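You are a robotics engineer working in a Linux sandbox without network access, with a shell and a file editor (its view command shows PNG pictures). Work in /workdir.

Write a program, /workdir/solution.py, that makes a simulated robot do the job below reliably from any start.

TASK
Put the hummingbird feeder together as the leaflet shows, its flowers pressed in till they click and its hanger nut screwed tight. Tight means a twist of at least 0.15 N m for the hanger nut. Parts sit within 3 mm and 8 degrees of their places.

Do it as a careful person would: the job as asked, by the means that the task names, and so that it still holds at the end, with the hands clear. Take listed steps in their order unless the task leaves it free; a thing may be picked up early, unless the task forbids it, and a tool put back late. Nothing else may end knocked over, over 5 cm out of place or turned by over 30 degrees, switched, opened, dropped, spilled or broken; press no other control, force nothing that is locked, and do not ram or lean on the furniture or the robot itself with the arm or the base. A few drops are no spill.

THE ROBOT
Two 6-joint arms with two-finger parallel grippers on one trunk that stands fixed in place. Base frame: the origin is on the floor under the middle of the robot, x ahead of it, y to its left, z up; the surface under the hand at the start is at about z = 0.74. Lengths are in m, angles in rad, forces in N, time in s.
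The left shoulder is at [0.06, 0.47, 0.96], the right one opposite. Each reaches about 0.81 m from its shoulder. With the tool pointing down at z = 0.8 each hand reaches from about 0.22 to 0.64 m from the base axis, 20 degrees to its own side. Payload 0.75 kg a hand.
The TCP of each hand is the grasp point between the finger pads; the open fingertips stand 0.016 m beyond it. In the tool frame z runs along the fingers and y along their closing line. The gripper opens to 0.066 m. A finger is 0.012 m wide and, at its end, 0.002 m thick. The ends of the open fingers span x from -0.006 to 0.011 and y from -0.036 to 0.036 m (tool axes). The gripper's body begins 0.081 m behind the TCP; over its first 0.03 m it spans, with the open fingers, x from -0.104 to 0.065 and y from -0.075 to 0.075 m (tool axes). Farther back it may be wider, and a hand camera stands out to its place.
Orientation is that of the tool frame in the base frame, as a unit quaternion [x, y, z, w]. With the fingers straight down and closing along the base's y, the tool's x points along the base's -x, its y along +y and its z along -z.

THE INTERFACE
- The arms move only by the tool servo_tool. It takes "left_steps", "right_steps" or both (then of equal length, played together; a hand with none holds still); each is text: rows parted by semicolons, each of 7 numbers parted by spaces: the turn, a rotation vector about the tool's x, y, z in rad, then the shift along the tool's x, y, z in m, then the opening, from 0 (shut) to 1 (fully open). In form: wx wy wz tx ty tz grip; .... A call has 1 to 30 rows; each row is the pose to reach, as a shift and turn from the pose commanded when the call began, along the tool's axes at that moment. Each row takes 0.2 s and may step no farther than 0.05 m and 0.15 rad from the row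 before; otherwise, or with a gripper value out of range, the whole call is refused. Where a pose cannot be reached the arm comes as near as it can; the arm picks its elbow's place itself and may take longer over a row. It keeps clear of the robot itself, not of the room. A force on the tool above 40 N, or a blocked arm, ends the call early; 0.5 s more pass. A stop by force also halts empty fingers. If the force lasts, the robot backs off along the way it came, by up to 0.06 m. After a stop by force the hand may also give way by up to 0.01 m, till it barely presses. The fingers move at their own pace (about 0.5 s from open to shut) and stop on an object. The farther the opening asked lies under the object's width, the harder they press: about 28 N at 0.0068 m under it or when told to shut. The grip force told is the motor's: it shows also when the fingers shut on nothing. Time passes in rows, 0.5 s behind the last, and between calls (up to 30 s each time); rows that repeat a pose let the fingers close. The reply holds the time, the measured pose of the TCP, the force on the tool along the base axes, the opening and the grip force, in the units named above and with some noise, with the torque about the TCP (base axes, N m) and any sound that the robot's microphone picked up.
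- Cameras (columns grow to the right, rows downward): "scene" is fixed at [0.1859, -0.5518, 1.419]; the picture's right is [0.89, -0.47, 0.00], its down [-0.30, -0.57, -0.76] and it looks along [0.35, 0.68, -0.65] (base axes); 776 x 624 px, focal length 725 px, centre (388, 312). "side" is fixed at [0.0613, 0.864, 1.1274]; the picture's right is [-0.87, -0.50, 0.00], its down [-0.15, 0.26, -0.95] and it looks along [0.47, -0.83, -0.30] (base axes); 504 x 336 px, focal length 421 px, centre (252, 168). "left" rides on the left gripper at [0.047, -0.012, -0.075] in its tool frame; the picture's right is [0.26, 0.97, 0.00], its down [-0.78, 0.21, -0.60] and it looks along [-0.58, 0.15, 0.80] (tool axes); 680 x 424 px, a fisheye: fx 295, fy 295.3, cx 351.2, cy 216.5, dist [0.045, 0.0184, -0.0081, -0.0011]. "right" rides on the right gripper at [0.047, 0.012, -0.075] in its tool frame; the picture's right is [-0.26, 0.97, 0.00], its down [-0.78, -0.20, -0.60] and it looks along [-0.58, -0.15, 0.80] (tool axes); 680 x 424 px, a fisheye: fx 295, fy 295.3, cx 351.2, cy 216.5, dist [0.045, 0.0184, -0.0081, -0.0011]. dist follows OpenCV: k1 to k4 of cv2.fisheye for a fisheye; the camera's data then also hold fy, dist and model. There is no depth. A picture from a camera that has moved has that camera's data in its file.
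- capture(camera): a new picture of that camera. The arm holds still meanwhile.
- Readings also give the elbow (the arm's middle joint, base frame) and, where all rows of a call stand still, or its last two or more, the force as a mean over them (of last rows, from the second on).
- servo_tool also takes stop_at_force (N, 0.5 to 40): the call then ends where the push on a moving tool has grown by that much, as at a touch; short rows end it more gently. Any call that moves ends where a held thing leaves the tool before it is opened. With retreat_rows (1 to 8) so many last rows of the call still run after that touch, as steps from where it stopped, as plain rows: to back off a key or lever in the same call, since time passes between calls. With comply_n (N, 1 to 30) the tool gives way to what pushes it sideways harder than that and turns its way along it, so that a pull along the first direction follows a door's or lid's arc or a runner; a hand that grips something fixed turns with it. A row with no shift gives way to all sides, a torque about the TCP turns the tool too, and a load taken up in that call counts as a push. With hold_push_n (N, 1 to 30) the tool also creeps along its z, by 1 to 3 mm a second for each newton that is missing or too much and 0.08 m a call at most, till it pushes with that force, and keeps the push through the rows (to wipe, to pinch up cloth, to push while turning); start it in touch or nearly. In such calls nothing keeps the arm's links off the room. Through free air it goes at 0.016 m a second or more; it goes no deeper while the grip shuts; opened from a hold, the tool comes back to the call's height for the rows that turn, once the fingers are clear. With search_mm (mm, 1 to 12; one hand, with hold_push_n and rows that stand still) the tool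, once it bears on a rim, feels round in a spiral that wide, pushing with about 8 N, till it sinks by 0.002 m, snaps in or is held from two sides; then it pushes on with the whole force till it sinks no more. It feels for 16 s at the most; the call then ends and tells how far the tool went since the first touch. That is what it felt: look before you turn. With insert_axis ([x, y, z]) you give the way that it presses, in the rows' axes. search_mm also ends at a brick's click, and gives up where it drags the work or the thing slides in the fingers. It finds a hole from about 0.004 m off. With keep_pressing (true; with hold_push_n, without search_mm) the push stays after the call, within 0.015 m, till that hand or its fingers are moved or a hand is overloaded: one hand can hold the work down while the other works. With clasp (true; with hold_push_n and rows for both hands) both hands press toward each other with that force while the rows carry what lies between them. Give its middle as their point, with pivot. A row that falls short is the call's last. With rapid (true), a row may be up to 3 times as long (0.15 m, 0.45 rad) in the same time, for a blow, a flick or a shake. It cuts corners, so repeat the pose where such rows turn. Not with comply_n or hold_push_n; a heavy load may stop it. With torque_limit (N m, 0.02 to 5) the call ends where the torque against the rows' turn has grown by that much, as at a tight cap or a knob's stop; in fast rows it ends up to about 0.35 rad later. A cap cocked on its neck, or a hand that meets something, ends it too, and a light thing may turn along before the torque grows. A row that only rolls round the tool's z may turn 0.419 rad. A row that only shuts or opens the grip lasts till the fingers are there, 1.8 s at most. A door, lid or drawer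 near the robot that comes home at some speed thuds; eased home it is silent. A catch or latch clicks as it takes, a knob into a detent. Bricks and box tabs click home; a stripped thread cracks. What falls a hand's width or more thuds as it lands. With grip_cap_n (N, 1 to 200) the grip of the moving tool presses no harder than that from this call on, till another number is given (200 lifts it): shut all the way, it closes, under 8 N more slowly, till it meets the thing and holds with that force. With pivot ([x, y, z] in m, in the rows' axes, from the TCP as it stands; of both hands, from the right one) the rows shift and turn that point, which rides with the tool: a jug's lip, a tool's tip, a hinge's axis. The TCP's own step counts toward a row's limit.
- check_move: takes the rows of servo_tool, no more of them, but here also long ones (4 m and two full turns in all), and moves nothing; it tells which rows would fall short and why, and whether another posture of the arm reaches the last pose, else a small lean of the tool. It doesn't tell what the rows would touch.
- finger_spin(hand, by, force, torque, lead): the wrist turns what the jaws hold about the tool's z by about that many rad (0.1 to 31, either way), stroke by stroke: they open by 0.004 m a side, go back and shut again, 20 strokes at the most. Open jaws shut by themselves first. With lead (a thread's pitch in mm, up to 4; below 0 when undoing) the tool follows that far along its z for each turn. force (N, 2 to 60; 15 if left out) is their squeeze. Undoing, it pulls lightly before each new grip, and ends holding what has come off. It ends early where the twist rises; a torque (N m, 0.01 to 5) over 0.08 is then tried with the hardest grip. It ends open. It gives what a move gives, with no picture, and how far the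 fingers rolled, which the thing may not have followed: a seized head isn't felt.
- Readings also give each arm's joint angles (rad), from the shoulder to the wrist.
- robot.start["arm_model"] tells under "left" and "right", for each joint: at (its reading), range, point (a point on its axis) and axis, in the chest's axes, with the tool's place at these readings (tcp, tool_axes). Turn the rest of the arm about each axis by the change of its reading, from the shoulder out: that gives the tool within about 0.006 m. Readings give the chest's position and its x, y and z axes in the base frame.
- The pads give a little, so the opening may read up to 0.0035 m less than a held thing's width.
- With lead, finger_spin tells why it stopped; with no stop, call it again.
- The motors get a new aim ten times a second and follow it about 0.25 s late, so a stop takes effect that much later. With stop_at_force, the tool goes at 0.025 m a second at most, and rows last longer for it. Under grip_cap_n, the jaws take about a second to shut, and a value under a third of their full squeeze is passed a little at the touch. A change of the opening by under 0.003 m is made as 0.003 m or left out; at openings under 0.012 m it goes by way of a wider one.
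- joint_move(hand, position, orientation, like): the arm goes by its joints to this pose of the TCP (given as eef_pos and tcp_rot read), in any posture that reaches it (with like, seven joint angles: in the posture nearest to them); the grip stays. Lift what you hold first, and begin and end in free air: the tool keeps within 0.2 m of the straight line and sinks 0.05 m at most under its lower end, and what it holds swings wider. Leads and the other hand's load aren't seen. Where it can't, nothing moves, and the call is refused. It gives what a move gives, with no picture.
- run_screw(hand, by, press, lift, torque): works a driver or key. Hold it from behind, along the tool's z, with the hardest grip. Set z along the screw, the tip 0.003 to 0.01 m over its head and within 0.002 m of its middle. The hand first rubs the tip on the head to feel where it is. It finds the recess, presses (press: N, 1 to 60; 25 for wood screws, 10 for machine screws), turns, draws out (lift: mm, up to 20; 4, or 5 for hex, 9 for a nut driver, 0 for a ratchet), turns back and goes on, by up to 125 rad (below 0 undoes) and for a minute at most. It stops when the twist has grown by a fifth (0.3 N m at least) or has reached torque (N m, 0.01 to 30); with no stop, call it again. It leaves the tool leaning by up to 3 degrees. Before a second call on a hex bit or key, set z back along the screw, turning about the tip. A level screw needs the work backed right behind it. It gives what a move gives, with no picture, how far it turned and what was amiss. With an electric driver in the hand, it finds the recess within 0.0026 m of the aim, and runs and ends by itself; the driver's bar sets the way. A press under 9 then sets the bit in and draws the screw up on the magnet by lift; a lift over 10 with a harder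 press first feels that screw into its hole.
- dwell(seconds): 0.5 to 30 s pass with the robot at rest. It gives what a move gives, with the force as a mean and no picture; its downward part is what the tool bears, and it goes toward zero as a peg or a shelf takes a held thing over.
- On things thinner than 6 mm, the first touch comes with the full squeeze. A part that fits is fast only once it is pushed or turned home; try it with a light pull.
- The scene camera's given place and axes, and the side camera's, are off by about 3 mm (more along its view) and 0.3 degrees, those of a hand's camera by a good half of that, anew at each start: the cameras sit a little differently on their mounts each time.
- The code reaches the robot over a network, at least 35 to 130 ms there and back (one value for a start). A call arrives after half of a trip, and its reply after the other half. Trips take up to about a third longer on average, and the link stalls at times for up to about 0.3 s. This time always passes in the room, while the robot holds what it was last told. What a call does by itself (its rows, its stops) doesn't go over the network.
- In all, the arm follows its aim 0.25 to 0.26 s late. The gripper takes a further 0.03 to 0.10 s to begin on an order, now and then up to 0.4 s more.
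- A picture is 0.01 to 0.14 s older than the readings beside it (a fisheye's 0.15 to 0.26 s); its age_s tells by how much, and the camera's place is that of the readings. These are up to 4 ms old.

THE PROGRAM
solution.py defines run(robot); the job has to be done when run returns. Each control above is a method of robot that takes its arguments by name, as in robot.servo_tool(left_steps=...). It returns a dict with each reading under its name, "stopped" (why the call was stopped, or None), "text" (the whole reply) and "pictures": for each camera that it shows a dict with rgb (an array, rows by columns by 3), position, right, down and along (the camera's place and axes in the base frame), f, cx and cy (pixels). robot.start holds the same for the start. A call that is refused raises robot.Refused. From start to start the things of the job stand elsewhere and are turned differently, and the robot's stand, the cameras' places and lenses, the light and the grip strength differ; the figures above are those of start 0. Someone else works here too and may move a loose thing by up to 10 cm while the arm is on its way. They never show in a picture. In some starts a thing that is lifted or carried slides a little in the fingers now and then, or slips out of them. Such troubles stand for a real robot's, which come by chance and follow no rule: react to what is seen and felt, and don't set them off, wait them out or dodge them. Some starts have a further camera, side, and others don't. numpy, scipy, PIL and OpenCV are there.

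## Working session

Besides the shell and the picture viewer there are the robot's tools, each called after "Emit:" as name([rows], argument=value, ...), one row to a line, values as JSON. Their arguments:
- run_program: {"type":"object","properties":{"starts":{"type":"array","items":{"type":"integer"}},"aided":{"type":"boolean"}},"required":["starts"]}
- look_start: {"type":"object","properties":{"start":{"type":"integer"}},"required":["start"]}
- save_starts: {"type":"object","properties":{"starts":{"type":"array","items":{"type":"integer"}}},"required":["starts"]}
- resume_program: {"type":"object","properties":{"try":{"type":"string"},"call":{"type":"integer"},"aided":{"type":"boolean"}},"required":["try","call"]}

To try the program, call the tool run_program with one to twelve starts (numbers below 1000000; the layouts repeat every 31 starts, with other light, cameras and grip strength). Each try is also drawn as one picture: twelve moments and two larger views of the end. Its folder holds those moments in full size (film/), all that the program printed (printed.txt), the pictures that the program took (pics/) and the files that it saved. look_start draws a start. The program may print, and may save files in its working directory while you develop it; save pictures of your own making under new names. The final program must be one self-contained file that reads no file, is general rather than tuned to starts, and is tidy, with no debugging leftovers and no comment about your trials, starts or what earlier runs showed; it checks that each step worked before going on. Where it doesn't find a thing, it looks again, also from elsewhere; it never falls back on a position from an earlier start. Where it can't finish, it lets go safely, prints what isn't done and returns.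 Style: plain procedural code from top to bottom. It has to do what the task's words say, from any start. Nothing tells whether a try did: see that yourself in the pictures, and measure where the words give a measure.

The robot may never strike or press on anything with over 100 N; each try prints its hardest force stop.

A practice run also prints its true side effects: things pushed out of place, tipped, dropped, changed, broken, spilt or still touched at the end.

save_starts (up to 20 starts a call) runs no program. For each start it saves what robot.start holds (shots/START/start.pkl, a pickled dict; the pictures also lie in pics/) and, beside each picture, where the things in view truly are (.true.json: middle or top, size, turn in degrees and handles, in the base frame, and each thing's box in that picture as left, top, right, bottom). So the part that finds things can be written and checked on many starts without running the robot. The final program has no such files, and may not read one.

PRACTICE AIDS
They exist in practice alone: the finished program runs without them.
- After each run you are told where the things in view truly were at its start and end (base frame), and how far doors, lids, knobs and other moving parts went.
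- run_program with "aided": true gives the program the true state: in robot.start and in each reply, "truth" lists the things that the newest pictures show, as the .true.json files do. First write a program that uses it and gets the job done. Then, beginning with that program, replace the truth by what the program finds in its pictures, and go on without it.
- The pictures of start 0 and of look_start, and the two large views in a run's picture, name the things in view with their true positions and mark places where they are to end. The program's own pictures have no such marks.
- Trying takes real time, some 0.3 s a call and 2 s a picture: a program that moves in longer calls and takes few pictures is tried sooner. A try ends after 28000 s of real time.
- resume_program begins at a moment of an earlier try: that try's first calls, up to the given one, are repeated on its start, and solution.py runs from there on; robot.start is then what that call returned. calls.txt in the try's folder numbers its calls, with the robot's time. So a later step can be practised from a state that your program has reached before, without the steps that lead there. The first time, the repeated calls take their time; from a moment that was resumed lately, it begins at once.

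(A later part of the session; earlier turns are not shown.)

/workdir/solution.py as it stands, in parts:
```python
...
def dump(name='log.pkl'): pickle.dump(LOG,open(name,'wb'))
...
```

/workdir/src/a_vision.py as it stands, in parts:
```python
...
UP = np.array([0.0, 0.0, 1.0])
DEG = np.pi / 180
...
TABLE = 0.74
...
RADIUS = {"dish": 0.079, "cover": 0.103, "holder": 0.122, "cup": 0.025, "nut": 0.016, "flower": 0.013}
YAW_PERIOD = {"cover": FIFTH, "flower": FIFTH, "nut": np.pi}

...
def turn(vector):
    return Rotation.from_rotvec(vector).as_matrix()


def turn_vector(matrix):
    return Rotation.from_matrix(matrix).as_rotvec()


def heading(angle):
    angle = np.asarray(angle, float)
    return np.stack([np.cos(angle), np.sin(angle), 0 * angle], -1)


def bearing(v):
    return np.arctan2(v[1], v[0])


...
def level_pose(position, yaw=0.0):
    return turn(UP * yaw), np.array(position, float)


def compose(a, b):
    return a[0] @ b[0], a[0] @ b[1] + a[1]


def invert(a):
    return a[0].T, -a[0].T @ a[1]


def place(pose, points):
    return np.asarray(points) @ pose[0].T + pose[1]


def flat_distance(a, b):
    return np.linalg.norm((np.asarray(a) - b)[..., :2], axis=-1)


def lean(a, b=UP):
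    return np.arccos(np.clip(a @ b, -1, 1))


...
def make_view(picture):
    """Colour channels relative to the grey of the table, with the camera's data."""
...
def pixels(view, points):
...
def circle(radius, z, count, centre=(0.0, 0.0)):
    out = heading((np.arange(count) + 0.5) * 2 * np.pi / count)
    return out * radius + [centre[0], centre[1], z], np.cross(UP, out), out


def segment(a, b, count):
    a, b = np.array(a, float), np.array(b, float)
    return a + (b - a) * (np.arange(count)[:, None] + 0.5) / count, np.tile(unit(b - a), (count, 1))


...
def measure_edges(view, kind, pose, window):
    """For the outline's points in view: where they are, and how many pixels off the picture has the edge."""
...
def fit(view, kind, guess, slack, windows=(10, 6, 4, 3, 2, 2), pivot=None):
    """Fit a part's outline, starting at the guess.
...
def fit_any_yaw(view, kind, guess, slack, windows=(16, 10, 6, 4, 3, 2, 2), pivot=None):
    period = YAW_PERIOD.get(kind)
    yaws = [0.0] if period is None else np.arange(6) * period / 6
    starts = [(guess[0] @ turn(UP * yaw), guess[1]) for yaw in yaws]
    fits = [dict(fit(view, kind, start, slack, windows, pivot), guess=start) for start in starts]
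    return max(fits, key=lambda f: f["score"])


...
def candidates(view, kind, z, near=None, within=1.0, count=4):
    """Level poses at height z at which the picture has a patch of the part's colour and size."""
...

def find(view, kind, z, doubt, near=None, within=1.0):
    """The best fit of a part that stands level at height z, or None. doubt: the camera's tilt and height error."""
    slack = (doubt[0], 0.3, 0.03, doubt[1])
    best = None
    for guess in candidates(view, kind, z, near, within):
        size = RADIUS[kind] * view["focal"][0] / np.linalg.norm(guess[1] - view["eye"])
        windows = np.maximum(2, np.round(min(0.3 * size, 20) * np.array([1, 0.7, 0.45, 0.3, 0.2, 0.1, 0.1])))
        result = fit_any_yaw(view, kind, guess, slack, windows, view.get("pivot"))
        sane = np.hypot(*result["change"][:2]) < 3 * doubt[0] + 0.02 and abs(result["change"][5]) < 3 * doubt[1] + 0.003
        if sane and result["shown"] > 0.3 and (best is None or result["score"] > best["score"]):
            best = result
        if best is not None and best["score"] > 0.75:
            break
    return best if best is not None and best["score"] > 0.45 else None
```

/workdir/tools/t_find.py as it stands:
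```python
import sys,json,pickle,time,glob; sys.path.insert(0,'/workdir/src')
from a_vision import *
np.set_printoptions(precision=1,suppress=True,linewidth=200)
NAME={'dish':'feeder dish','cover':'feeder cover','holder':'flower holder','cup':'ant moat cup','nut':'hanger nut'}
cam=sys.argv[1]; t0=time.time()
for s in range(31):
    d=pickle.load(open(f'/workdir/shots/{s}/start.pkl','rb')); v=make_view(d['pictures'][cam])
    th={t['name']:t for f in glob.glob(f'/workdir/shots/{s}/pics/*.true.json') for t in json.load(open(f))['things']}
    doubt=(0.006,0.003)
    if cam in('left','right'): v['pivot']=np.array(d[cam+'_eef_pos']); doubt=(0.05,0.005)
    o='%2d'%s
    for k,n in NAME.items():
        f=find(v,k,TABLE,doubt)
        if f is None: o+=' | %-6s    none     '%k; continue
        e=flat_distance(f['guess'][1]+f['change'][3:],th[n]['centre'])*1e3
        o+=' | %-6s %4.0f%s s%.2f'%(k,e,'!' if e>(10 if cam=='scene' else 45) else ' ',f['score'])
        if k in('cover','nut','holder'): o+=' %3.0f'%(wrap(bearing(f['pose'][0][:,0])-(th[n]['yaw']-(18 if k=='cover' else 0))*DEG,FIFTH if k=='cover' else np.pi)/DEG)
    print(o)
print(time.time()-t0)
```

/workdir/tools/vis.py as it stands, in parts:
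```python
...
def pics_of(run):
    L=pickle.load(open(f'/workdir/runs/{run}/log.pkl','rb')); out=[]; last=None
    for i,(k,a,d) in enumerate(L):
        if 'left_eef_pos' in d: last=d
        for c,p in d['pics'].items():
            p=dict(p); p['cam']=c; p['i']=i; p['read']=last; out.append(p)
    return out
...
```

```bash
cd /workdir && cat > src/b_motion.py <<'E'


# ---------------------------------------------------------------- the hands

def make_hand(robot, name, reading):
    """All that is known of a hand. Its readings are corrected by a tilt and a lift that pictures tell."""
    return {"robot": robot, "name": name, "reading": reading, "grip": 1.0, "tilt": np.zeros(3), "lift": 0.0,
            "mount": None, "side": 1 if name == "left" else -1,
            "shoulder": np.array([0.06, 0.47 if name == "left" else -0.47, 0.96])}


def read(hand, key):
    return np.array(hand["reading"][hand["name"] + "_" + key], float)


def read_pose(hand):
    return Rotation.from_quat(read(hand, "tcp_rot")).as_matrix(), read(hand, "eef_pos")


def arm_plane(hand):
    return turn(UP * bearing(read(hand, "elbow") - hand["shoulder"]))


def tool(hand):
    axes, position = read_pose(hand)
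    return turn(arm_plane(hand) @ hand["tilt"]) @ axes, position + UP * hand["lift"]


def tool_at(point, yaw, tilt, grasp=PINCH):
    """The tool's pose with its grasp point there, the fingers leaning toward the yaw by the tilt."""
    axes = turn(UP * yaw) @ turn([0, -tilt, 0]) @ np.diag([-1.0, 1.0, -1.0])
    return axes, np.asarray(point) - axes @ grasp


def shifted(pose, by):
    return pose[0], pose[1] + by


def strain(hand, pose):
    """How awkward a pose is: over 1 the arm is nearly stretched or the wrist nearly straight."""
    wrist = pose[1] - 0.2 * pose[0][:, 2] - hand["shoulder"]
    span = np.linalg.norm(wrist)
    slope = np.arcsin(wrist[2] / span) - np.arccos(min(span / 0.606, 1.0))
    forearm = heading(bearing(wrist)) * np.cos(slope) + UP * np.sin(slope)
    return (max(0.0, span - 0.55) / 0.04) ** 2 + (max(0.0, 0.75 - lean(pose[0][:, 2], forearm)) / 0.45) ** 2


def outward(hand, point):
    return bearing(np.asarray(point) - hand["shoulder"])


def easy_pose(hand, point, tilt=0.0):
    """A pose at the point that the arm holds with ease, facing outward with about that tilt."""
    options = [(strain(hand, pose) + (t - tilt) ** 2 + 0.3 * y ** 2, pose)
               for t in np.arange(0, 46, 3) * DEG for y in np.array([0, 20, 40]) * DEG * hand["side"]
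               for pose in [tool_at(point, outward(hand, point) + y, t)]]
    return min(options, key=lambda option: option[0])[1]


def play(hand, rows, **options):
    text = "; ".join(" ".join(f"{value:.5f}" for value in (*row, hand["grip"])) for row in rows)
    hand["reading"] = hand["robot"].servo_tool(**{hand["name"] + "_steps": text}, **options)
    return hand["reading"]


def gap(hand, pose):
    """The turn and shift from the tool to the pose, in the tool's axes."""
    axes, position = tool(hand)
    return np.concatenate([turn_vector(axes.T @ pose[0]), read_pose(hand)[0].T @ (pose[1] - position)])


def move(hand, pose, step=0.03, **options):
    """Go straight to the pose. The rows count from where the tool is read, which takes up the arm's sag."""
    while True:
        way = gap(hand, pose)
        count = int(max(np.linalg.norm(way[:3]) / 0.13, np.linalg.norm(way[3:]) / step)) + 1
        reply = play(hand, [way * k / count for k in range(1, min(count, 30) + 1)], **options)
        if count <= 30 or reply["stopped"]:
            return reply


def settle(hand, pose, sideways=0.001, height=0.0015, tries=6, step=0.01):
    """Move to the pose, and make up for the joints' friction till the tool is there."""
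    for _ in range(tries):
        reply = move(hand, pose, step)
        error = pose[1] - tool(hand)[1]
        if reply["stopped"] or (flat_distance(error, 0.0) < sideways and abs(error[2]) < height):
            break
    return reply


def set_grip(hand, width, **options):
    hand["grip"] = float(np.clip(width / 0.066, 0, 1))
    play(hand, [np.zeros(6)] * 3, **options)
    return float(read(hand, "gripper_width"))


def travel(hand, pose, height):
    """Go to the pose by way of that height."""
    start = tool(hand)
    if start[1][2] < height - 0.01:
        if move(hand, shifted(start, UP * (height - start[1][2])), 0.02)["stopped"]:
            return hand["reading"]
    if pose[1][2] < height - 0.01:
        if move(hand, shifted(pose, UP * (height - pose[1][2])))["stopped"]:
            return hand["reading"]
    return move(hand, pose, 0.03 if pose[1][2] >= height - 0.01 else 0.015)


# ---------------------------------------------------------------- looking

def look(hand):
    view = make_view(hand["robot"].capture(camera=hand["name"])["pictures"][hand["name"]])
    if hand["mount"] is None:
        hand["mount"] = compose(invert(read_pose(hand)), (view["axes"], view["eye"]))
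    return aim_view(hand, view)


def aim_view(hand, view):
    pose = tool(hand)
    view["axes"], view["eye"] = compose(pose, hand["mount"])
    view["pivot"] = pose[1]
    return view


def calibrate_mount(hand, view):
    """Find how the camera sits on the hand from the edges of the open fingers."""
    own = dict(view, axes=hand["mount"][0], eye=hand["mount"][1], hidden=np.zeros_like(view["hidden"]))
    result = fit(own, "fingers", level_pose(np.zeros(3)), (0.003, 0.003, 0.0015, 0.002), (16, 12, 8, 5, 3, 2, 2), own["eye"])
    if result["score"] > 0.4:
        hand["mount"] = compose(invert(result["pose"]), hand["mount"])
    aim_view(hand, view)


def levelled(result):
    return result["guess"][0] @ turn(UP * result["change"][2]), result["guess"][1] + result["change"][3:] * [1, 1, 0]


def correct(hand, view, result):
    """A part that stands level at a known height tells how the hand is off. Gives the part's pose."""
    hand["tilt"] = hand["tilt"] - arm_plane(hand).T @ (result["change"][:3] * [1, 1, 0])
    hand["lift"] -= result["change"][5]
    aim_view(hand, view)
    return levelled(result)


def sight(hand, kind, expected, view=None, within=0.15):
    """Where the hand's camera sees a standing part that is expected at about that pose; None if it doesn't."""
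    view = look(hand) if view is None else view
    doubt = (0.04 if kind in ("dish", "cover") else 0.001, 0.005)
    windows = search_windows(view, kind, expected[1])
    result = dict(fit(view, kind, expected, (doubt[0], 0.3, 0.03, doubt[1]), windows, view["pivot"]), guess=expected)
    if result["score"] < 0.7 or not is_sane(result, doubt):
        other = find(view, kind, expected[1][2], doubt, expected[1], within)
        if result["score"] < 0.5 or not is_sane(result, doubt) or (other and other["score"] > result["score"]):
            result = other
    return correct(hand, view, result) if result else None
E
python3 - <<'E'
import re
s=open('/workdir/src/a_vision.py').read()
old=s[s.index('def find(view'):]
new='''def search_windows(view, kind, position):
    size = RADIUS[kind] * view["focal"][0] / np.linalg.norm(position - view["eye"])
    return np.maximum(2, np.round(min(0.3 * size, 20) * np.array([1, 0.7, 0.45, 0.3, 0.2, 0.1, 0.1])))


def is_sane(result, doubt):
    return (np.hypot(*result["change"][:2]) < 2.5 * doubt[0] + 0.02 and abs(result["change"][5]) < 3 * doubt[1] + 0.008
            and result["shown"] > 0.3)


def find(view, kind, z, doubt, near=None, within=1.0):
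    """The best fit of a part that stands level at height z, or None. doubt: the camera's tilt and height error."""
    best = None
    for guess in candidates(view, kind, z, near, within):
        slack = (doubt[0], 0.3, 0.03, doubt[1])
        result = fit_any_yaw(view, kind, guess, slack, search_windows(view, kind, guess[1]), view.get("pivot"))
        if is_sane(result, doubt) and (best is None or result["score"] > best["score"]):
            best = result
        if best is not None and best["score"] > 0.75:
            break
    return best if best is not None and best["score"] > 0.45 else None
'''
s=s.replace(old,new)
s=s.replace('YAW_PERIOD =','PINCH = np.array([0.003, 0.0, 0.009])\nYAW_PERIOD =')
open('/workdir/src/a_vision.py','w').write(s)
s=open('/workdir/tools/t_find.py').read().replace('doubt=(0.006,0.003)','doubt=(0.002,0.001)').replace("10 if cam","25 if cam")
open('/workdir/tools/t_find.py','w').write(s)
E
(python3 tools/t_find.py scene > /tmp/s.txt &  python3 tools/t_find.py left > /tmp/l.txt; wait; python3 tools/t_find.py right > /tmp/r.txt); grep -E "none|!" /tmp/s.txt; echo; cat /tmp/l.txt
```

```text
12 | dish      none      | cover    16  s0.82   0 | holder   12  s0.74  -0 | cup      14  s0.82 | nut      11  s0.55  -1
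13 | dish     17  s0.88 | cover    14  s0.98   0 | holder   25! s0.76  -0 | cup      26! s0.91 | nut      29! s0.78   4
15 | dish      none      | cover     6  s0.84   1 | holder    6  s0.78   0 | cup       6  s0.92 | nut      15  s0.52  -2
17 | dish      none      | cover     9  s0.62   1 | holder    5  s0.89   0 | cup       7  s0.93 | nut       7  s0.50   1
21 | dish      none      | cover     none      | holder    2  s0.64   0 | cup       1  s0.96 | nut       5  s0.53  28

 0 | dish     16  s0.97 | cover    21  s0.91   4 | holder   12  s0.72   5 | cup       none      | nut       none     
 1 | dish      1  s0.75 | cover    12  s0.71  -1 | holder    2  s0.93  -2 | cup       none      | nut       none     
 2 | dish      7  s0.74 | cover     4  s0.81   1 | holder   19  s0.90   1 | cup       none      | nut     472! s0.48  71
 3 | dish     15  s0.73 | cover    18  s0.74   2 | holder   37  s0.49   2 | cup       none      | nut       none     
 4 | dish     27  s0.74 | cover    35  s0.78   4 | holder   15  s0.72   5 | cup     393! s0.50 | nut       none     
 5 | dish      2  s0.84 | cover     6  s0.75   0 | holder    3  s0.92   1 | cup       none      | nut       none     
 6 | dish      6  s0.94 | cover     none      | holder    none      | cup       none      | nut       none     
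 7 | dish      6  s0.94 | cover     none      | holder   24  s0.94  -3 | cup       none      | nut       none     
 8 | dish      4  s0.74 | cover     none      | holder   26  s0.89   0 | cup       none      | nut       none     
 9 | dish      9  s0.97 | cover     none      | holder    none      | cup      28  s0.76 | nut     237! s0.51 -82
10 | dish      4  s0.75 | cover     9  s0.58  -1 | holder    6  s0.88  -1 | cup       none      | nut       none     
11 | dish      8  s0.70 | cover     7  s0.81   0 | holder   27  s0.88   1 | cup     445! s0.52 | nut       none     
12 | dish      4  s0.96 | cover     1  s0.58  -0 | holder    2  s0.70  -0 | cup       none      | nut       none     
13 | dish      6  s0.87 | cover    14  s0.91   2 | holder    4  s0.85   1 | cup       none      | nut       none     
14 | dish      3  s0.95 | cover     4  s0.65  -1 | holder    none      | cup     497! s0.51 | nut       none     
15 | dish      2  s0.97 | cover     none      | holder    2  s0.69   1 | cup       none      | nut       none     
16 | dish     10  s0.96 | cover    28  s0.65   5 | holder    none      | cup     296! s0.48 | nut       none     
17 | dish      9  s0.94 | cover    14  s0.61  -2 | holder   45! s0.87   1 | cup       none      | nut       none     
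18 | dish     11  s0.93 | cover     none      | holder   23  s0.89   1 | cup       none      | nut       none     
19 | dish     18  s0.75 | cover    23  s0.66  -5 | holder   19  s0.81  -4 | cup       none      | nut     217! s0.49  33
20 | dish     15  s0.75 | cover    14  s0.73  -2 | holder   49! s0.76  -3 | cup     446! s0.54 | nut       none     
21 | dish      7  s0.95 | cover    10  s0.86   0 | holder   18  s0.67   0 | cup      11  s0.96 | nut       none     
22 | dish      4  s0.93 | cover    13  s0.77  -0 | holder    none      | cup       none      | nut       none     
23 | dish      9  s0.69 | cover    17  s0.81   3 | holder   13  s0.86   2 | cup       none      | nut       none     
24 | dish      9  s0.74 | cover    27  s0.61   3 | holder    2  s0.90   4 | cup       none      | nut       none     
25 | dish      7  s0.96 | cover    15  s0.59   3 | holder    4  s0.63   2 | cup       none      | nut     262! s0.48  88
26 | dish      7  s0.74 | cover    11  s0.80   2 | holder    none      | cup       none      | nut     283! s0.62  46
27 | dish      3  s0.74 | cover     none      | holder   35  s0.90   3 | cup      12  s0.72 | nut       none     
28 | dish     17  s0.97 | cover    20  s0.60   3 | holder   23  s0.75   2 | cup      38  s0.64 | nut       none     
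29 | dish      3  s0.96 | cover     3  s0.79  -0 | holder   37  s0.78   1 | cup      10  s0.65 | nut       none     
30 | dish     11  s0.95 | cover     7  s0.88   0 | holder   19  s0.93   0 | cup       none      | nut     255! s0.46  37
44.83028841018677
```

```bash
cd /workdir && cat > src/z_dev.py <<'E'


# ================================================================ DEV ONLY
import pickle as _pk, time as _time, traceback as _tb
np.set_printoptions(precision=1, suppress=True, linewidth=170)
_LOG, _VIEWS, _TRUTH = [], [], {}
_N = [0]
class _Proxy:
    def __init__(s, r): s._r = r; s.start = r.start; s.Refused = r.Refused; s._note('start', {}, r.start)
    def _note(s, k, a, d):
        for c, p in d.get('pictures', {}).items(): p['tag'] = '%03d_%s' % (_N[0], c)
        e = {x: v for x, v in d.items() if x != 'pictures'}
        e['pics'] = {c: {x: v for x, v in p.items() if x != 'rgb'} for c, p in d.get('pictures', {}).items()}
        _LOG.append((k, a, e))
        if d.get('truth'):
            _TRUTH.clear()
            for t in d['truth']: _TRUTH.setdefault(t['name'], []).append(t)
        extra = [l for l in d.get('text', '').split('\n') if not l.startswith(('clock', 'left_', 'right_', 'chest', 'truth'))]
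        if k not in ('start', 'capture') and (d.get('stopped') or any(extra)): print('   [%d %s] %s' % (_N[0], k, ' | '.join(extra)[:400]))
    def __getattr__(s, k):
        def f(**a):
            d = getattr(s._r, k)(**a); _N[0] += 1; s._note(k, a, d); return d
        return f
_make_view, _fit = make_view, fit
def make_view(picture):
    v = _make_view(picture); v['dev'] = {'rgb': picture['rgb'], 'tag': picture.get('tag'), 'fits': {}}; _VIEWS.append(v['dev']); return v
def fit(view, kind, guess, *a, **k):
    r = _fit(view, kind, guess, *a, **k)
    fits = view['dev']['fits']; uv0 = pixels(view, r['pose'][1]); key = (kind, int(uv0[0] // 60), int(uv0[1] // 60)) if kind == 'flower' else kind
    if key not in fits or fits[key]['score'] < r['score'] + 0.03:
        pts, ac, off, found, shown = measure_edges(view, kind, r['pose'], 2)
        fits[key] = {'score': r['score'], 'uv': pixels(view, pts), 'ok': found & (abs(off) < 1), 'shown': shown, 'kind': kind, 'pose': r['pose'], 'cam': (view['axes'], view['eye'])}
    return r
def tr(name, near=None):
    ts = _TRUTH.get(name, [])
    if near is not None: ts = sorted(ts, key=lambda t: np.linalg.norm(np.array(t['centre']) - near))[:1]
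    return ' '.join('%s c%s foot%.3f yaw%.0f tilt%s' % (name, t['centre'], t['foot_top_z'][0], t['yaw'], t['tilt']) for t in ts)
def st(hand, tag=''):
    p = tool(hand)
    print('#%d %s %s t%.0f tcp%s tilt%s lift%.1f F%s w%.1f' % (_N[0], tag, hand['name'], hand['reading']['clock'], p[1] * 1e3, hand['tilt'] / DEG, hand['lift'] * 1e3, read(hand, 'contact_force'), read(hand, 'gripper_width') * 1e3))
def save_state(name, hands, world):
    _pk.dump(([{k: v for k, v in h.items() if k != 'robot'} for h in hands], world), open(name + '.pkl', 'wb')); print('== state', name, 'at call', _N[0])
def load_state(path, robot):
    hands, world = _pk.load(open(path, 'rb'))
    for h in hands: h['robot'] = robot
    return hands, world
_run = run
def run(robot):
    try: _run(_Proxy(robot))
    except Exception: print(_tb.format_exc())
    _pk.dump(_LOG, open('log.pkl', 'wb'))
    _pk.dump([{k: v for k, v in d.items() if k != 'rgb'} for d in _VIEWS], open('fits.pkl', 'wb'))
E
cat > build.sh <<'E'
#!/bin/sh
# ./build.sh final | ./build.sh [job file]
cd /workdir
if [ "$1" = final ]; then cat src/a_vision.py src/b_motion.py src/c_job.py > solution.py
else cat src/a_vision.py src/b_motion.py ${@:-src/c_job.py} src/z_dev.py > solution.py; fi
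python3 -m py_compile solution.py && wc -l solution.py
E
chmod +x build.sh
cat > exp/e3.py <<'E'

def survey(hands, world):
    for hand in hands:
        hand["grip"] = 1.0
        travel(hand, tool_at([0.33, 0.02 + 0.21 * hand["side"], 0.99], 0.0, 0.0), 0.95)
    scene = make_view(hands[0]["robot"].capture(camera="scene")["pictures"]["scene"])
    for kind in ("dish", "cover", "holder", "cup", "nut"):
        result = find(scene, kind, TABLE, (0.002, 0.001))
        if result:
            world[kind] = levelled(result)
    for hand in hands:
        view = look(hand)
        m0 = hand["mount"]
        calibrate_mount(hand, view)
        print('mount', (hand["mount"][1] - m0[1]) * 1e3, turn_vector(hand["mount"][0] @ m0[0].T) / DEG, view['dev']['fits']['fingers']['score'])
        for kind in ("dish", "cover") if hand["name"] == "left" else ("dish", "holder", "cup", "nut"):
            result = find(view, kind, TABLE, (0.04 if kind in ("dish", "cover") else 0.001, 0.005))
            if result:
                p = correct(hand, view, result)
                print(kind, p[1] * 1e3, world.get(kind, p)[1] * 1e3, result['score']); st(hand)
                world.setdefault(kind, p)

def choose_site(world):
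    grid = np.stack(np.meshgrid(np.arange(0.29, 0.46, 0.005), np.arange(-0.05, 0.25, 0.005), [TABLE]), -1).reshape(-1, 3)
    things = np.vstack([place(world["holder"], segment([-0.11, 0, 0], [0.11, 0, 0], 12)[0]), world["cup"][1], world["nut"][1]])
    room = flat_distance(grid[:, None], things).min(1)
    return grid[np.argmin(flat_distance(grid, [0.06, -0.47, 0]) + 5 * np.maximum(0, 0.15 - room))]

def run(robot):
    hands = left, right = [make_hand(robot, n, robot.start) for n in ("left", "right")]
    world = {}
    survey(hands, world)
    site = choose_site(world); print('site', site * 1e3)
    dish = world["dish"]
    grasp = easy_pose(left, dish[1] + UP * 0.075)
    axes = grasp[0]
    def at(p): return axes, p - axes @ PINCH
    for h in (0.075, 0.035):
        travel(left, at(dish[1] + UP * (0.075 + h)), 0.9 if h > 0.05 else 0)
        dish = sight(left, "dish", dish); print('dish', dish[1] * 1e3, tr('feeder dish')); st(left)
    settle(left, at(dish[1] + UP * 0.075), 0.0015, 0.003); st(left, 'at rod')
    dish = sight(left, "dish", dish); print('dish', dish[1] * 1e3, tr('feeder dish')); st(left)
    settle(left, at(dish[1] + UP * 0.075), 0.001, 0.003); st(left, 'at rod')
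    set_grip(left, 0.0); st(left, 'shut')
    held = compose(invert(tool(left)), dish)
    move(left, shifted(tool(left), UP * 0.05), 0.015); st(left, 'lifted')
    yaw = outward(left, site) + 0.3
    tilt = lean(-axes[:, 2])
    down = tool_at(site + UP * 0.075, yaw, tilt)
    move(left, shifted(down, UP * 0.05), 0.02); st(left, 'over site')
    v = look(left); r = fit(v, "dish", compose(tool(left), held), (0.1, 0.01, 0.005, 0.005)); print('held dish', r['pose'][1] * 1e3, r['change'][:2] / DEG, r['score'], tr('feeder dish'))
    settle(left, shifted(down, UP * 0.01), 0.004, 0.002); st(left, 'low')
    move(left, shifted(down, UP * -0.002), 0.004); st(left, 'down')
    set_grip(left, 0.066); st(left, 'open')
    move(left, shifted(down, UP * 0.045), 0.015)
    move(left, tool_at(site + UP * 0.125, 0.0, 0.0)); settle(left, tool_at(site + UP * 0.125, 0.0, 0.0), 0.002, 0.002)
    dish = sight(left, "dish", level_pose(site)); print('dish', dish[1] * 1e3, tr('feeder dish')); st(left)
    world["dish"] = dish
    save_state('s1', hands, world)
    cover = world["cover"]
    axes = tool_at(cover[1], outward(left, cover[1]), 0.0)[0]
    for h in (0.09, 0.03):
        travel(left, at(cover[1] + UP * (0.024 + h)), 0.88 if h > 0.05 else 0)
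        cover = sight(left, "cover", cover); print('cover', cover[1] * 1e3, tr('feeder cover')); st(left)
    settle(left, at(cover[1] + UP * 0.024), 0.001, 0.0015); st(left, 'at boss')
    cover = sight(left, "cover", cover); print('cover', cover[1] * 1e3, tr('feeder cover')); st(left)
    settle(left, at(cover[1] + UP * 0.024), 0.001, 0.0015); st(left, 'at boss')
    set_grip(left, 0.0); st(left, 'shut')
    held = compose(invert(tool(left)), cover)
    move(left, shifted(tool(left), UP * 0.115), 0.015); st(left, 'lifted')
    move(left, tool_at(dish[1] + UP * 0.139, 0.0, 0.0), 0.02)
    settle(left, tool_at(dish[1] + UP * 0.135, 0.0, 0.0)); st(left, 'over rod')
    v = look(left); r = fit(v, "cover", compose(tool(left), held), (0.1, 0.1, 0.005, 0.005)); print('held cover', r['pose'][1] * 1e3, r['change'] * [57, 57, 57, 1e3, 1e3, 1e3], r['score'], tr('feeder cover'))
    world["cover"] = r['pose']; world['held'] = compose(invert(tool(left)), r['pose'])
    yaw = outward(right, dish[1]) + 0.25
    travel(right, tool_at(dish[1] - heading(yaw) * 0.2 + UP * 0.18, yaw, 0.3), 0.95); st(right, 'watch')
    v = look(right)
    d = sight(right, "dish", dish, v); print('dish by right', d and d[1] * 1e3, tr('feeder dish')); st(right)
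    r = fit(v, "cover", shifted(world["cover"], d[1] - dish[1]), (0.1, 0.1, 0.005, 0.005), (16, 10, 6, 4, 3, 2, 2)); print('cover by right', r['pose'][1] * 1e3, r['change'] * [57, 57, 57, 1e3, 1e3, 1e3], r['score'], tr('feeder cover'))
    robot.capture(camera='scene'); print(tr('feeder cover'), tr('feeder dish'))
    save_state('s2', hands, world)
E
./build.sh exp/e3.py
cat > tools/ov.py <<'E'
# ov.py run out cols scale crop|- tag-prefixes...   draws fits over the run's pictures
import sys,glob,pickle,cv2,numpy as np,os
run=glob.glob('/workdir/runs/%s*'%sys.argv[1])[0]; out,cols,scale,crop=sys.argv[2],int(sys.argv[3]),float(sys.argv[4]),sys.argv[5]
V=pickle.load(open(run+'/fits.pkl','rb')); files=sorted(glob.glob(run+'/pics/*.png')); L=pickle.load(open(run+'/log.pkl','rb'))
tags=[p['tag'] for k,a,e in L if k!='start' for p in e['pics'].values()]
files=[f for f in files if not os.path.basename(f).startswith('000_')][-len(tags):]
F=dict(zip(tags,files)); ims=[]
want=[int(w) for w in sys.argv[6:]]
for t in tags:
    if want and int(t[:3]) not in want: continue
    im=cv2.imread(F[t]); x0,y0,x1,y1=(0,0,im.shape[1],im.shape[0]) if crop=='-' else map(int,crop.split(','))
    im=cv2.resize(im[y0:y1,x0:x1],None,fx=scale,fy=scale,interpolation=cv2.INTER_CUBIC if scale>1 else cv2.INTER_AREA); txt=t
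    for v in V:
        if v['tag']!=t: continue
        for f in v['fits'].values():
            txt+=' %s %.2f'%(f['kind'],f['score'])
            for uv,ok,sh in zip(f['uv'],f['ok'],f['shown']):
                p=(uv-[x0,y0]+.5)*scale-.5
                if sh and abs(p).max()<5000: cv2.circle(im,tuple(int(x) for x in np.round(p*16)),16,(0,255,0) if ok else (255,0,0),-1,cv2.LINE_AA,4)
    cv2.putText(im,txt,(3,14),0,0.45,(255,0,255),1); ims.append(im)
H=max(i.shape[0] for i in ims);W=max(i.shape[1] for i in ims)
ims=[cv2.copyMakeBorder(i,0,H-i.shape[0],0,W-i.shape[1],0) for i in ims]
while len(ims)%cols: ims.append(np.zeros_like(ims[0]))
cv2.imwrite(out,np.vstack([np.hstack(ims[i:i+cols]) for i in range(0,len(ims),cols)])); print(tags if not want else '')
E
```

```text
682 solution.py
```

Emit:
run_program(starts=[0], aided=true)

```text
start 0: the program ran to its end; ended at 67 s after 61 calls; force stops 0; side effects: hb cover is still touched; picture: runs/005_start0/film.png
truly, at the start (base frame, m): feeder dish middle [0.535, 0.095, 0.789], turned -121.0 degrees; feeder cover middle [0.42, 0.371, 0.755], turned -109.0 degrees; ant moat cup middle [0.571, -0.108, 0.754], turned -122.0 degrees; flower port middle [0.483, -0.061, 0.761], turned -92.0 degrees; flower port middle [0.481, -0.108, 0.761], turned -92.0 degrees; flower port middle [0.479, -0.155, 0.761], turned -92.0 degrees; flower port middle [0.477, -0.202, 0.761], turned -92.0 degrees; flower port middle [0.475, -0.249, 0.761], turned -92.0 degrees; hanger nut middle [0.583, -0.219, 0.766], turned -119.0 degrees; flower holder middle [0.479, -0.155, 0.749], turned -92.0 degrees
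truly, at the end (base frame, m): feeder dish middle [0.286, -0.058, 0.789], turned -132.0 degrees; feeder cover middle [0.288, -0.058, 0.863], turned -92.0 degrees; ant moat cup middle [0.571, -0.108, 0.754], turned -122.0 degrees; flower port middle [0.483, -0.061, 0.761], turned -92.0 degrees; flower port middle [0.481, -0.108, 0.761], turned -92.0 degrees; flower port middle [0.479, -0.155, 0.761], turned -92.0 degrees; flower port middle [0.477, -0.202, 0.761], turned -92.0 degrees; flower port middle [0.475, -0.249, 0.761], turned -92.0 degrees; hanger nut middle [0.583, -0.219, 0.766], turned -119.0 degrees; flower holder middle [0.479, -0.155, 0.749], turned -92.0 degrees
-0.6 F[-3.6  2.9  4.6] w65.9
   [46 servo_tool] left joints allow a turn about the tool's z of: [2.967, -2.967]
   [47 servo_tool] left joints allow a turn about the tool's z of: [2.967, -2.967]
   [48 servo_tool] left joints allow a turn about the tool's z of: [2.967, -2.967]
#48 at boss left t49 tcp[424.4 370.3 773.1] tilt[ 1.9 -0.5  0. ] lift-0.6 F[ 6.3 -2.3 -5.1] w65.9
   [49 servo_tool] left joints allow a turn about the tool's z of: [2.967, -2.967]
#49 shut left t50 tcp[424.1 370.8 773.2] tilt[ 1.9 -0.5  0. ] lift-0.6 F[ 5.9 -0.7  0.6] w30.4
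   [50 servo_tool] left joints allow a turn about the tool's z of: [2.967, -2.967]
#50 lifted left t53 tcp[420.  372.4 883.4] tilt[ 1.9 -0.5  0. ] lift-0.6 F[ 0.3  0.7 -5. ] w30.4
   [51 servo_tool] left joints allow a turn about the tool's z of: [4.189, -1.92]
   [52 servo_tool] left joints allow a turn about the tool's z of: [4.189, -1.745]
   [53 servo_tool] left joints allow a turn about the tool's z of: [4.189, -1.92]
   [54 servo_tool] left joints allow a turn about the tool's z of: [4.189, -1.92]
   [55 servo_tool] left joints allow a turn about the tool's z of: [4.189, -1.92]
   [56 servo_tool] left joints allow a turn about the tool's z of: [4.189, -1.92]
   [57 servo_tool] left joints allow a turn about the tool's z of: [4.189, -1.92]
#57 over rod left t63 tcp[290.6 -54.1 880.8] tilt[ 1.9 -0.5  0. ] lift-0.6 F[  7.4 -17.6  -1.8] w30.4
held cover [288.1 -53.8 847.5] [-0.   0.1 -0.1  0.1 -0.2 -0.1] 0.6638537271448663 feeder cover c[0.287, -0.058, 0.863] foot0.845 yaw-92 tilt1
   [59 servo_tool] right joints allow a turn about the tool's z of: [3.665, -2.269]
   [60 servo_tool] right joints allow a turn about the tool's z of: [3.665, -2.269]
#60 watch right t66 tcp[ 238.  -248.3  933.3] tilt[-0. -0.  0.] lift22.2 F[-1.2  1.7  3.8] w65.9
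dish by right None feeder dish c[0.286, -0.058, 0.789] foot0.740 yaw-132 tilt0
#61  right t66 tcp[ 238.  -248.3  933.3] tilt[-0. -0.  0.] lift22.2 F[-1.2  1.7  3.8] w65.9
Traceback (most recent call last):
  File "solution.py", line 679, in run
    try: _run(_Proxy(robot))
         ~~~~^^^^^^^^^^^^^^^
  File "solution.py", line 628, in run
    r = fit(v, "cover", shifted(world["cover"], d[1] - dish[1]), (0.1, 0.1, 0.005, 0.005), (16, 10, 6, 4, 3, 2, 2)); print('cover by right', r['pose'][1] * 1e3, r['change'] * [57, 57, 57, 1e3, 1e3, 1e3], r['score'], tr('feeder cover'))
                                                ~^^^
TypeError: 'NoneType' object is not subscriptable
```

```bash
cd /workdir && sed -i "s/if not l.startswith(('clock', 'left_', 'right_', 'chest', 'truth'))\]/if not l.startswith(('clock', 'left_', 'right_', 'chest', 'truth')) and 'joints allow' not in l]/" src/z_dev.py && grep -v "joints allow" runs/005_start0/printed.txt | head -50; ls runs/005_start0 runs/005_start0/pics | head -50; python3 tools/ov.py 005 view/g.png 3 0.75 -
```

```text
mount [ 1.5 -0.8  0. ] [ 0.  -0.  -0.1] 0.9411764705882353
cover [409.1 378.9 740. ] [409.1 378.9 740. ] 0.9263607257203842
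#4  left t2 tcp[334.  228.1 999.5] tilt[ 3.2 -0.5  0. ] lift2.8 F[ 5.2 -6.   1. ] w65.9
mount [ 0.5 -0.2 -0.3] [ 0.1 -0.1 -0.1] 0.9294117647058824
holder [ 474.  -152.4  740. ] [ 487.5 -151.6  740. ] 0.7924528301886793
#5  right t3 tcp[ 332.  -187.6 1017.1] tilt[0. 0. 0.] lift11.6 F[0.7 0.2 2.3] w65.9
cup [568.3 -96.9 740. ] [ 581.8 -102.9  740. ] 0.9504132231404959
#5  right t3 tcp[ 332.  -187.6 1019.9] tilt[-0. -0.  0.] lift14.4 F[0.7 0.2 2.3] w65.9
nut [ 591.1 -212.   740. ] [ 591.9 -216.2  740. ] 0.865979381443299
#5  right t3 tcp[ 332.  -187.6 1027.7] tilt[-0. -0.  0.] lift22.2 F[0.7 0.2 2.3] w65.9
site [290. -50. 740.]
dish [540.7  97.4 740. ] feeder dish c[0.535, 0.095, 0.789] foot0.740 yaw-121 tilt0
#7  left t8 tcp[539.9 100.7 901.1] tilt[ 3.9 -0.5  0. ] lift1.8 F[-10.8   8.   -0.7] w65.9
dish [536.8  98.5 740. ] feeder dish c[0.535, 0.095, 0.789] foot0.740 yaw-121 tilt0
#9  left t9 tcp[544.5  94.2 868.6] tilt[ 4.  -0.7  0. ] lift4.6 F[ 0.5 -1.4  1.9] w65.9
#14 at rod left t14 tcp[538.1  98.7 822.4] tilt[ 4.  -0.7  0. ] lift4.6 F[ 9.6 -5.8 -2.3] w65.9
dish [537.3  99.5 740. ] feeder dish c[0.535, 0.095, 0.789] foot0.740 yaw-121 tilt0
#15  left t14 tcp[538.1  98.7 816.4] tilt[ 3.9 -0.8  0. ] lift-1.4 F[ 9.6 -5.8 -2.3] w65.9
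#21 at rod left t19 tcp[539.1  97.2 828.3] tilt[ 3.9 -0.8  0. ] lift-1.4 F[ 3.7 -3.9  1.4] w65.9
#22 shut left t20 tcp[538.6  97.8 827.8] tilt[ 3.9 -0.8  0. ] lift-1.4 F[ 1.3 -0.4  1.5] w4.7
#23 lifted left t22 tcp[534.1 100.9 856.9] tilt[ 3.9 -0.8  0. ] lift-1.4 F[ 1.  -1.1 -4.7] w4.7
#24 over site left t25 tcp[295.1 -47.7 878.3] tilt[ 3.9 -0.8  0. ] lift-1.4 F[-0.9  3.8 -4.3] w4.7
held dish [297.5 -48.1 790.5] [-0.4 -0.4] 0.556237218813906 feeder dish c[0.292, -0.052, 0.841] foot0.788 yaw-132 tilt2
#27 low left t28 tcp[290.3 -51.7 835.5] tilt[ 3.9 -0.8  0. ] lift-1.4 F[-4.2  6.5  0.9] w4.7
#28 down left t29 tcp[290.8 -53.6 826.2] tilt[ 3.9 -0.8  0. ] lift-1.4 F[ 0.2 -2.3  3.2] w4.7
#29 open left t31 tcp[291.2 -53.  824.7] tilt[ 3.9 -0.8  0. ] lift-1.4 F[-0.7  2.8  1.8] w65.9
dish [287.3 -54.7 740. ] feeder dish c[0.286, -0.058, 0.789] foot0.740 yaw-132 tilt0
#37  left t38 tcp[294.3 -51.2 872.9] tilt[ 3.4 -0.6  0. ] lift-1.8 F[  5.7 -14.   -1. ] w65.9
== state s1 at call 37
cover [420.6 371.6 740. ] feeder cover c[0.42, 0.371, 0.755] foot0.740 yaw-109 tilt0
#40  left t43 tcp[412.4 376.9 869.6] tilt[ 2.6 -0.3  0. ] lift1.5 F[ 4.5 -2.4 -0.1] w65.9
cover [421.3 369.9 740. ] feeder cover c[0.42, 0.371, 0.755] foot0.740 yaw-109 tilt0
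#42  left t44 tcp[424.7 373.7 809.7] tilt[ 2.  -0.5  0. ] lift5.0 F[-0.6  0.2  2.2] w65.9
#44 at boss left t46 tcp[424.4 369.7 772.5] tilt[ 2.  -0.5  0. ] lift5.0 F[-3.6  2.9  4.6] w65.9
cover [421.7 371.9 740. ] feeder cover c[0.422, 0.37, 0.755] foot0.740 yaw-109 tilt0
#45  left t46 tcp[424.4 369.7 766.9] tilt[ 1.9 -0.5  0. ] lift-0.6 F[-3.6  2.9  4.6] w65.9
#48 at boss left t49 tcp[424.4 370.3 773.1] tilt[ 1.9 -0.5  0. ] lift-0.6 F[ 6.3 -2.3 -5.1] w65.9
#49 shut left t50 tcp[424.1 370.8 773.2] tilt[ 1.9 -0.5  0. ] lift-0.6 F[ 5.9 -0.7  0.6] w30.4
#50 lifted left t53 tcp[420.  372.4 883.4] tilt[ 1.9 -0.5  0. ] lift-0.6 F[ 0.3  0.7 -5. ] w30.4
#57 over rod left t63 tcp[290.6 -54.1 880.8] tilt[ 1.9 -0.5  0. ] lift-0.6 F[  7.4 -17.6  -1.8] w30.4
held cover [288.1 -53.8 847.5] [-0.   0.1 -0.1  0.1 -0.2 -0.1] 0.6638537271448663 feeder cover c[0.287, -0.058, 0.863] foot0.845 yaw-92 tilt1
#60 watch right t66 tcp[ 238.  -248.3  933.3] tilt[-0. -0.  0.] lift22.2 F[-1.2  1.7  3.8] w65.9
dish by right None feeder dish c[0.286, -0.058, 0.789] foot0.740 yaw-132 tilt0
#61  right t66 tcp[ 238.  -248.3  933.3] tilt[-0. -0.  0.] lift22.2 F[-1.2  1.7  3.8] w65.9
Traceback (most recent call last):
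  File "solution.py", line 679, in run
    try: _run(_Proxy(robot))
         ~~~~^^^^^^^^^^^^^^^
  File "solution.py", line 628, in run
    r = fit(v, "cover", shifted(world["cover"], d[1] - dish[1]), (0.1, 0.1, 0.005, 0.005), (16, 10, 6, 4, 3, 2, 2)); print('cover by right', r['pose'][1] * 1e3, r['change'] * [57, 57, 57, 1e3, 1e3, 1e3], r['score'], tr('feeder cover'))
runs/005_start0:
calls.txt
film
film.png
fits.pkl
log.pkl
pics
printed.txt
s1.pkl
solution.py

runs/005_start0/pics:
000_left.json
000_left.png
000_right.json
000_right.png
000_scene.json
000_scene.png
000_side.json
000_side.png
003_scene.json
003_scene.png
004_left.json
004_left.png
005_right.json
005_right.png
007_left.json
007_left.png
010_left.json
010_left.png
016_left.json
016_left.png
028_left.json
028_left.png
043_left.json
043_left.png
047_left.json
047_left.png
049_left.json
049_left.png
052_left.json
052_left.png
067_left.json
067_left.png
071_right.json
071_right.png
['003_scene', '004_left', '005_right', '007_left', '009_left', '015_left', '025_left', '037_left', '040_left', '042_left', '045_left', '058_left', '061_right']
```

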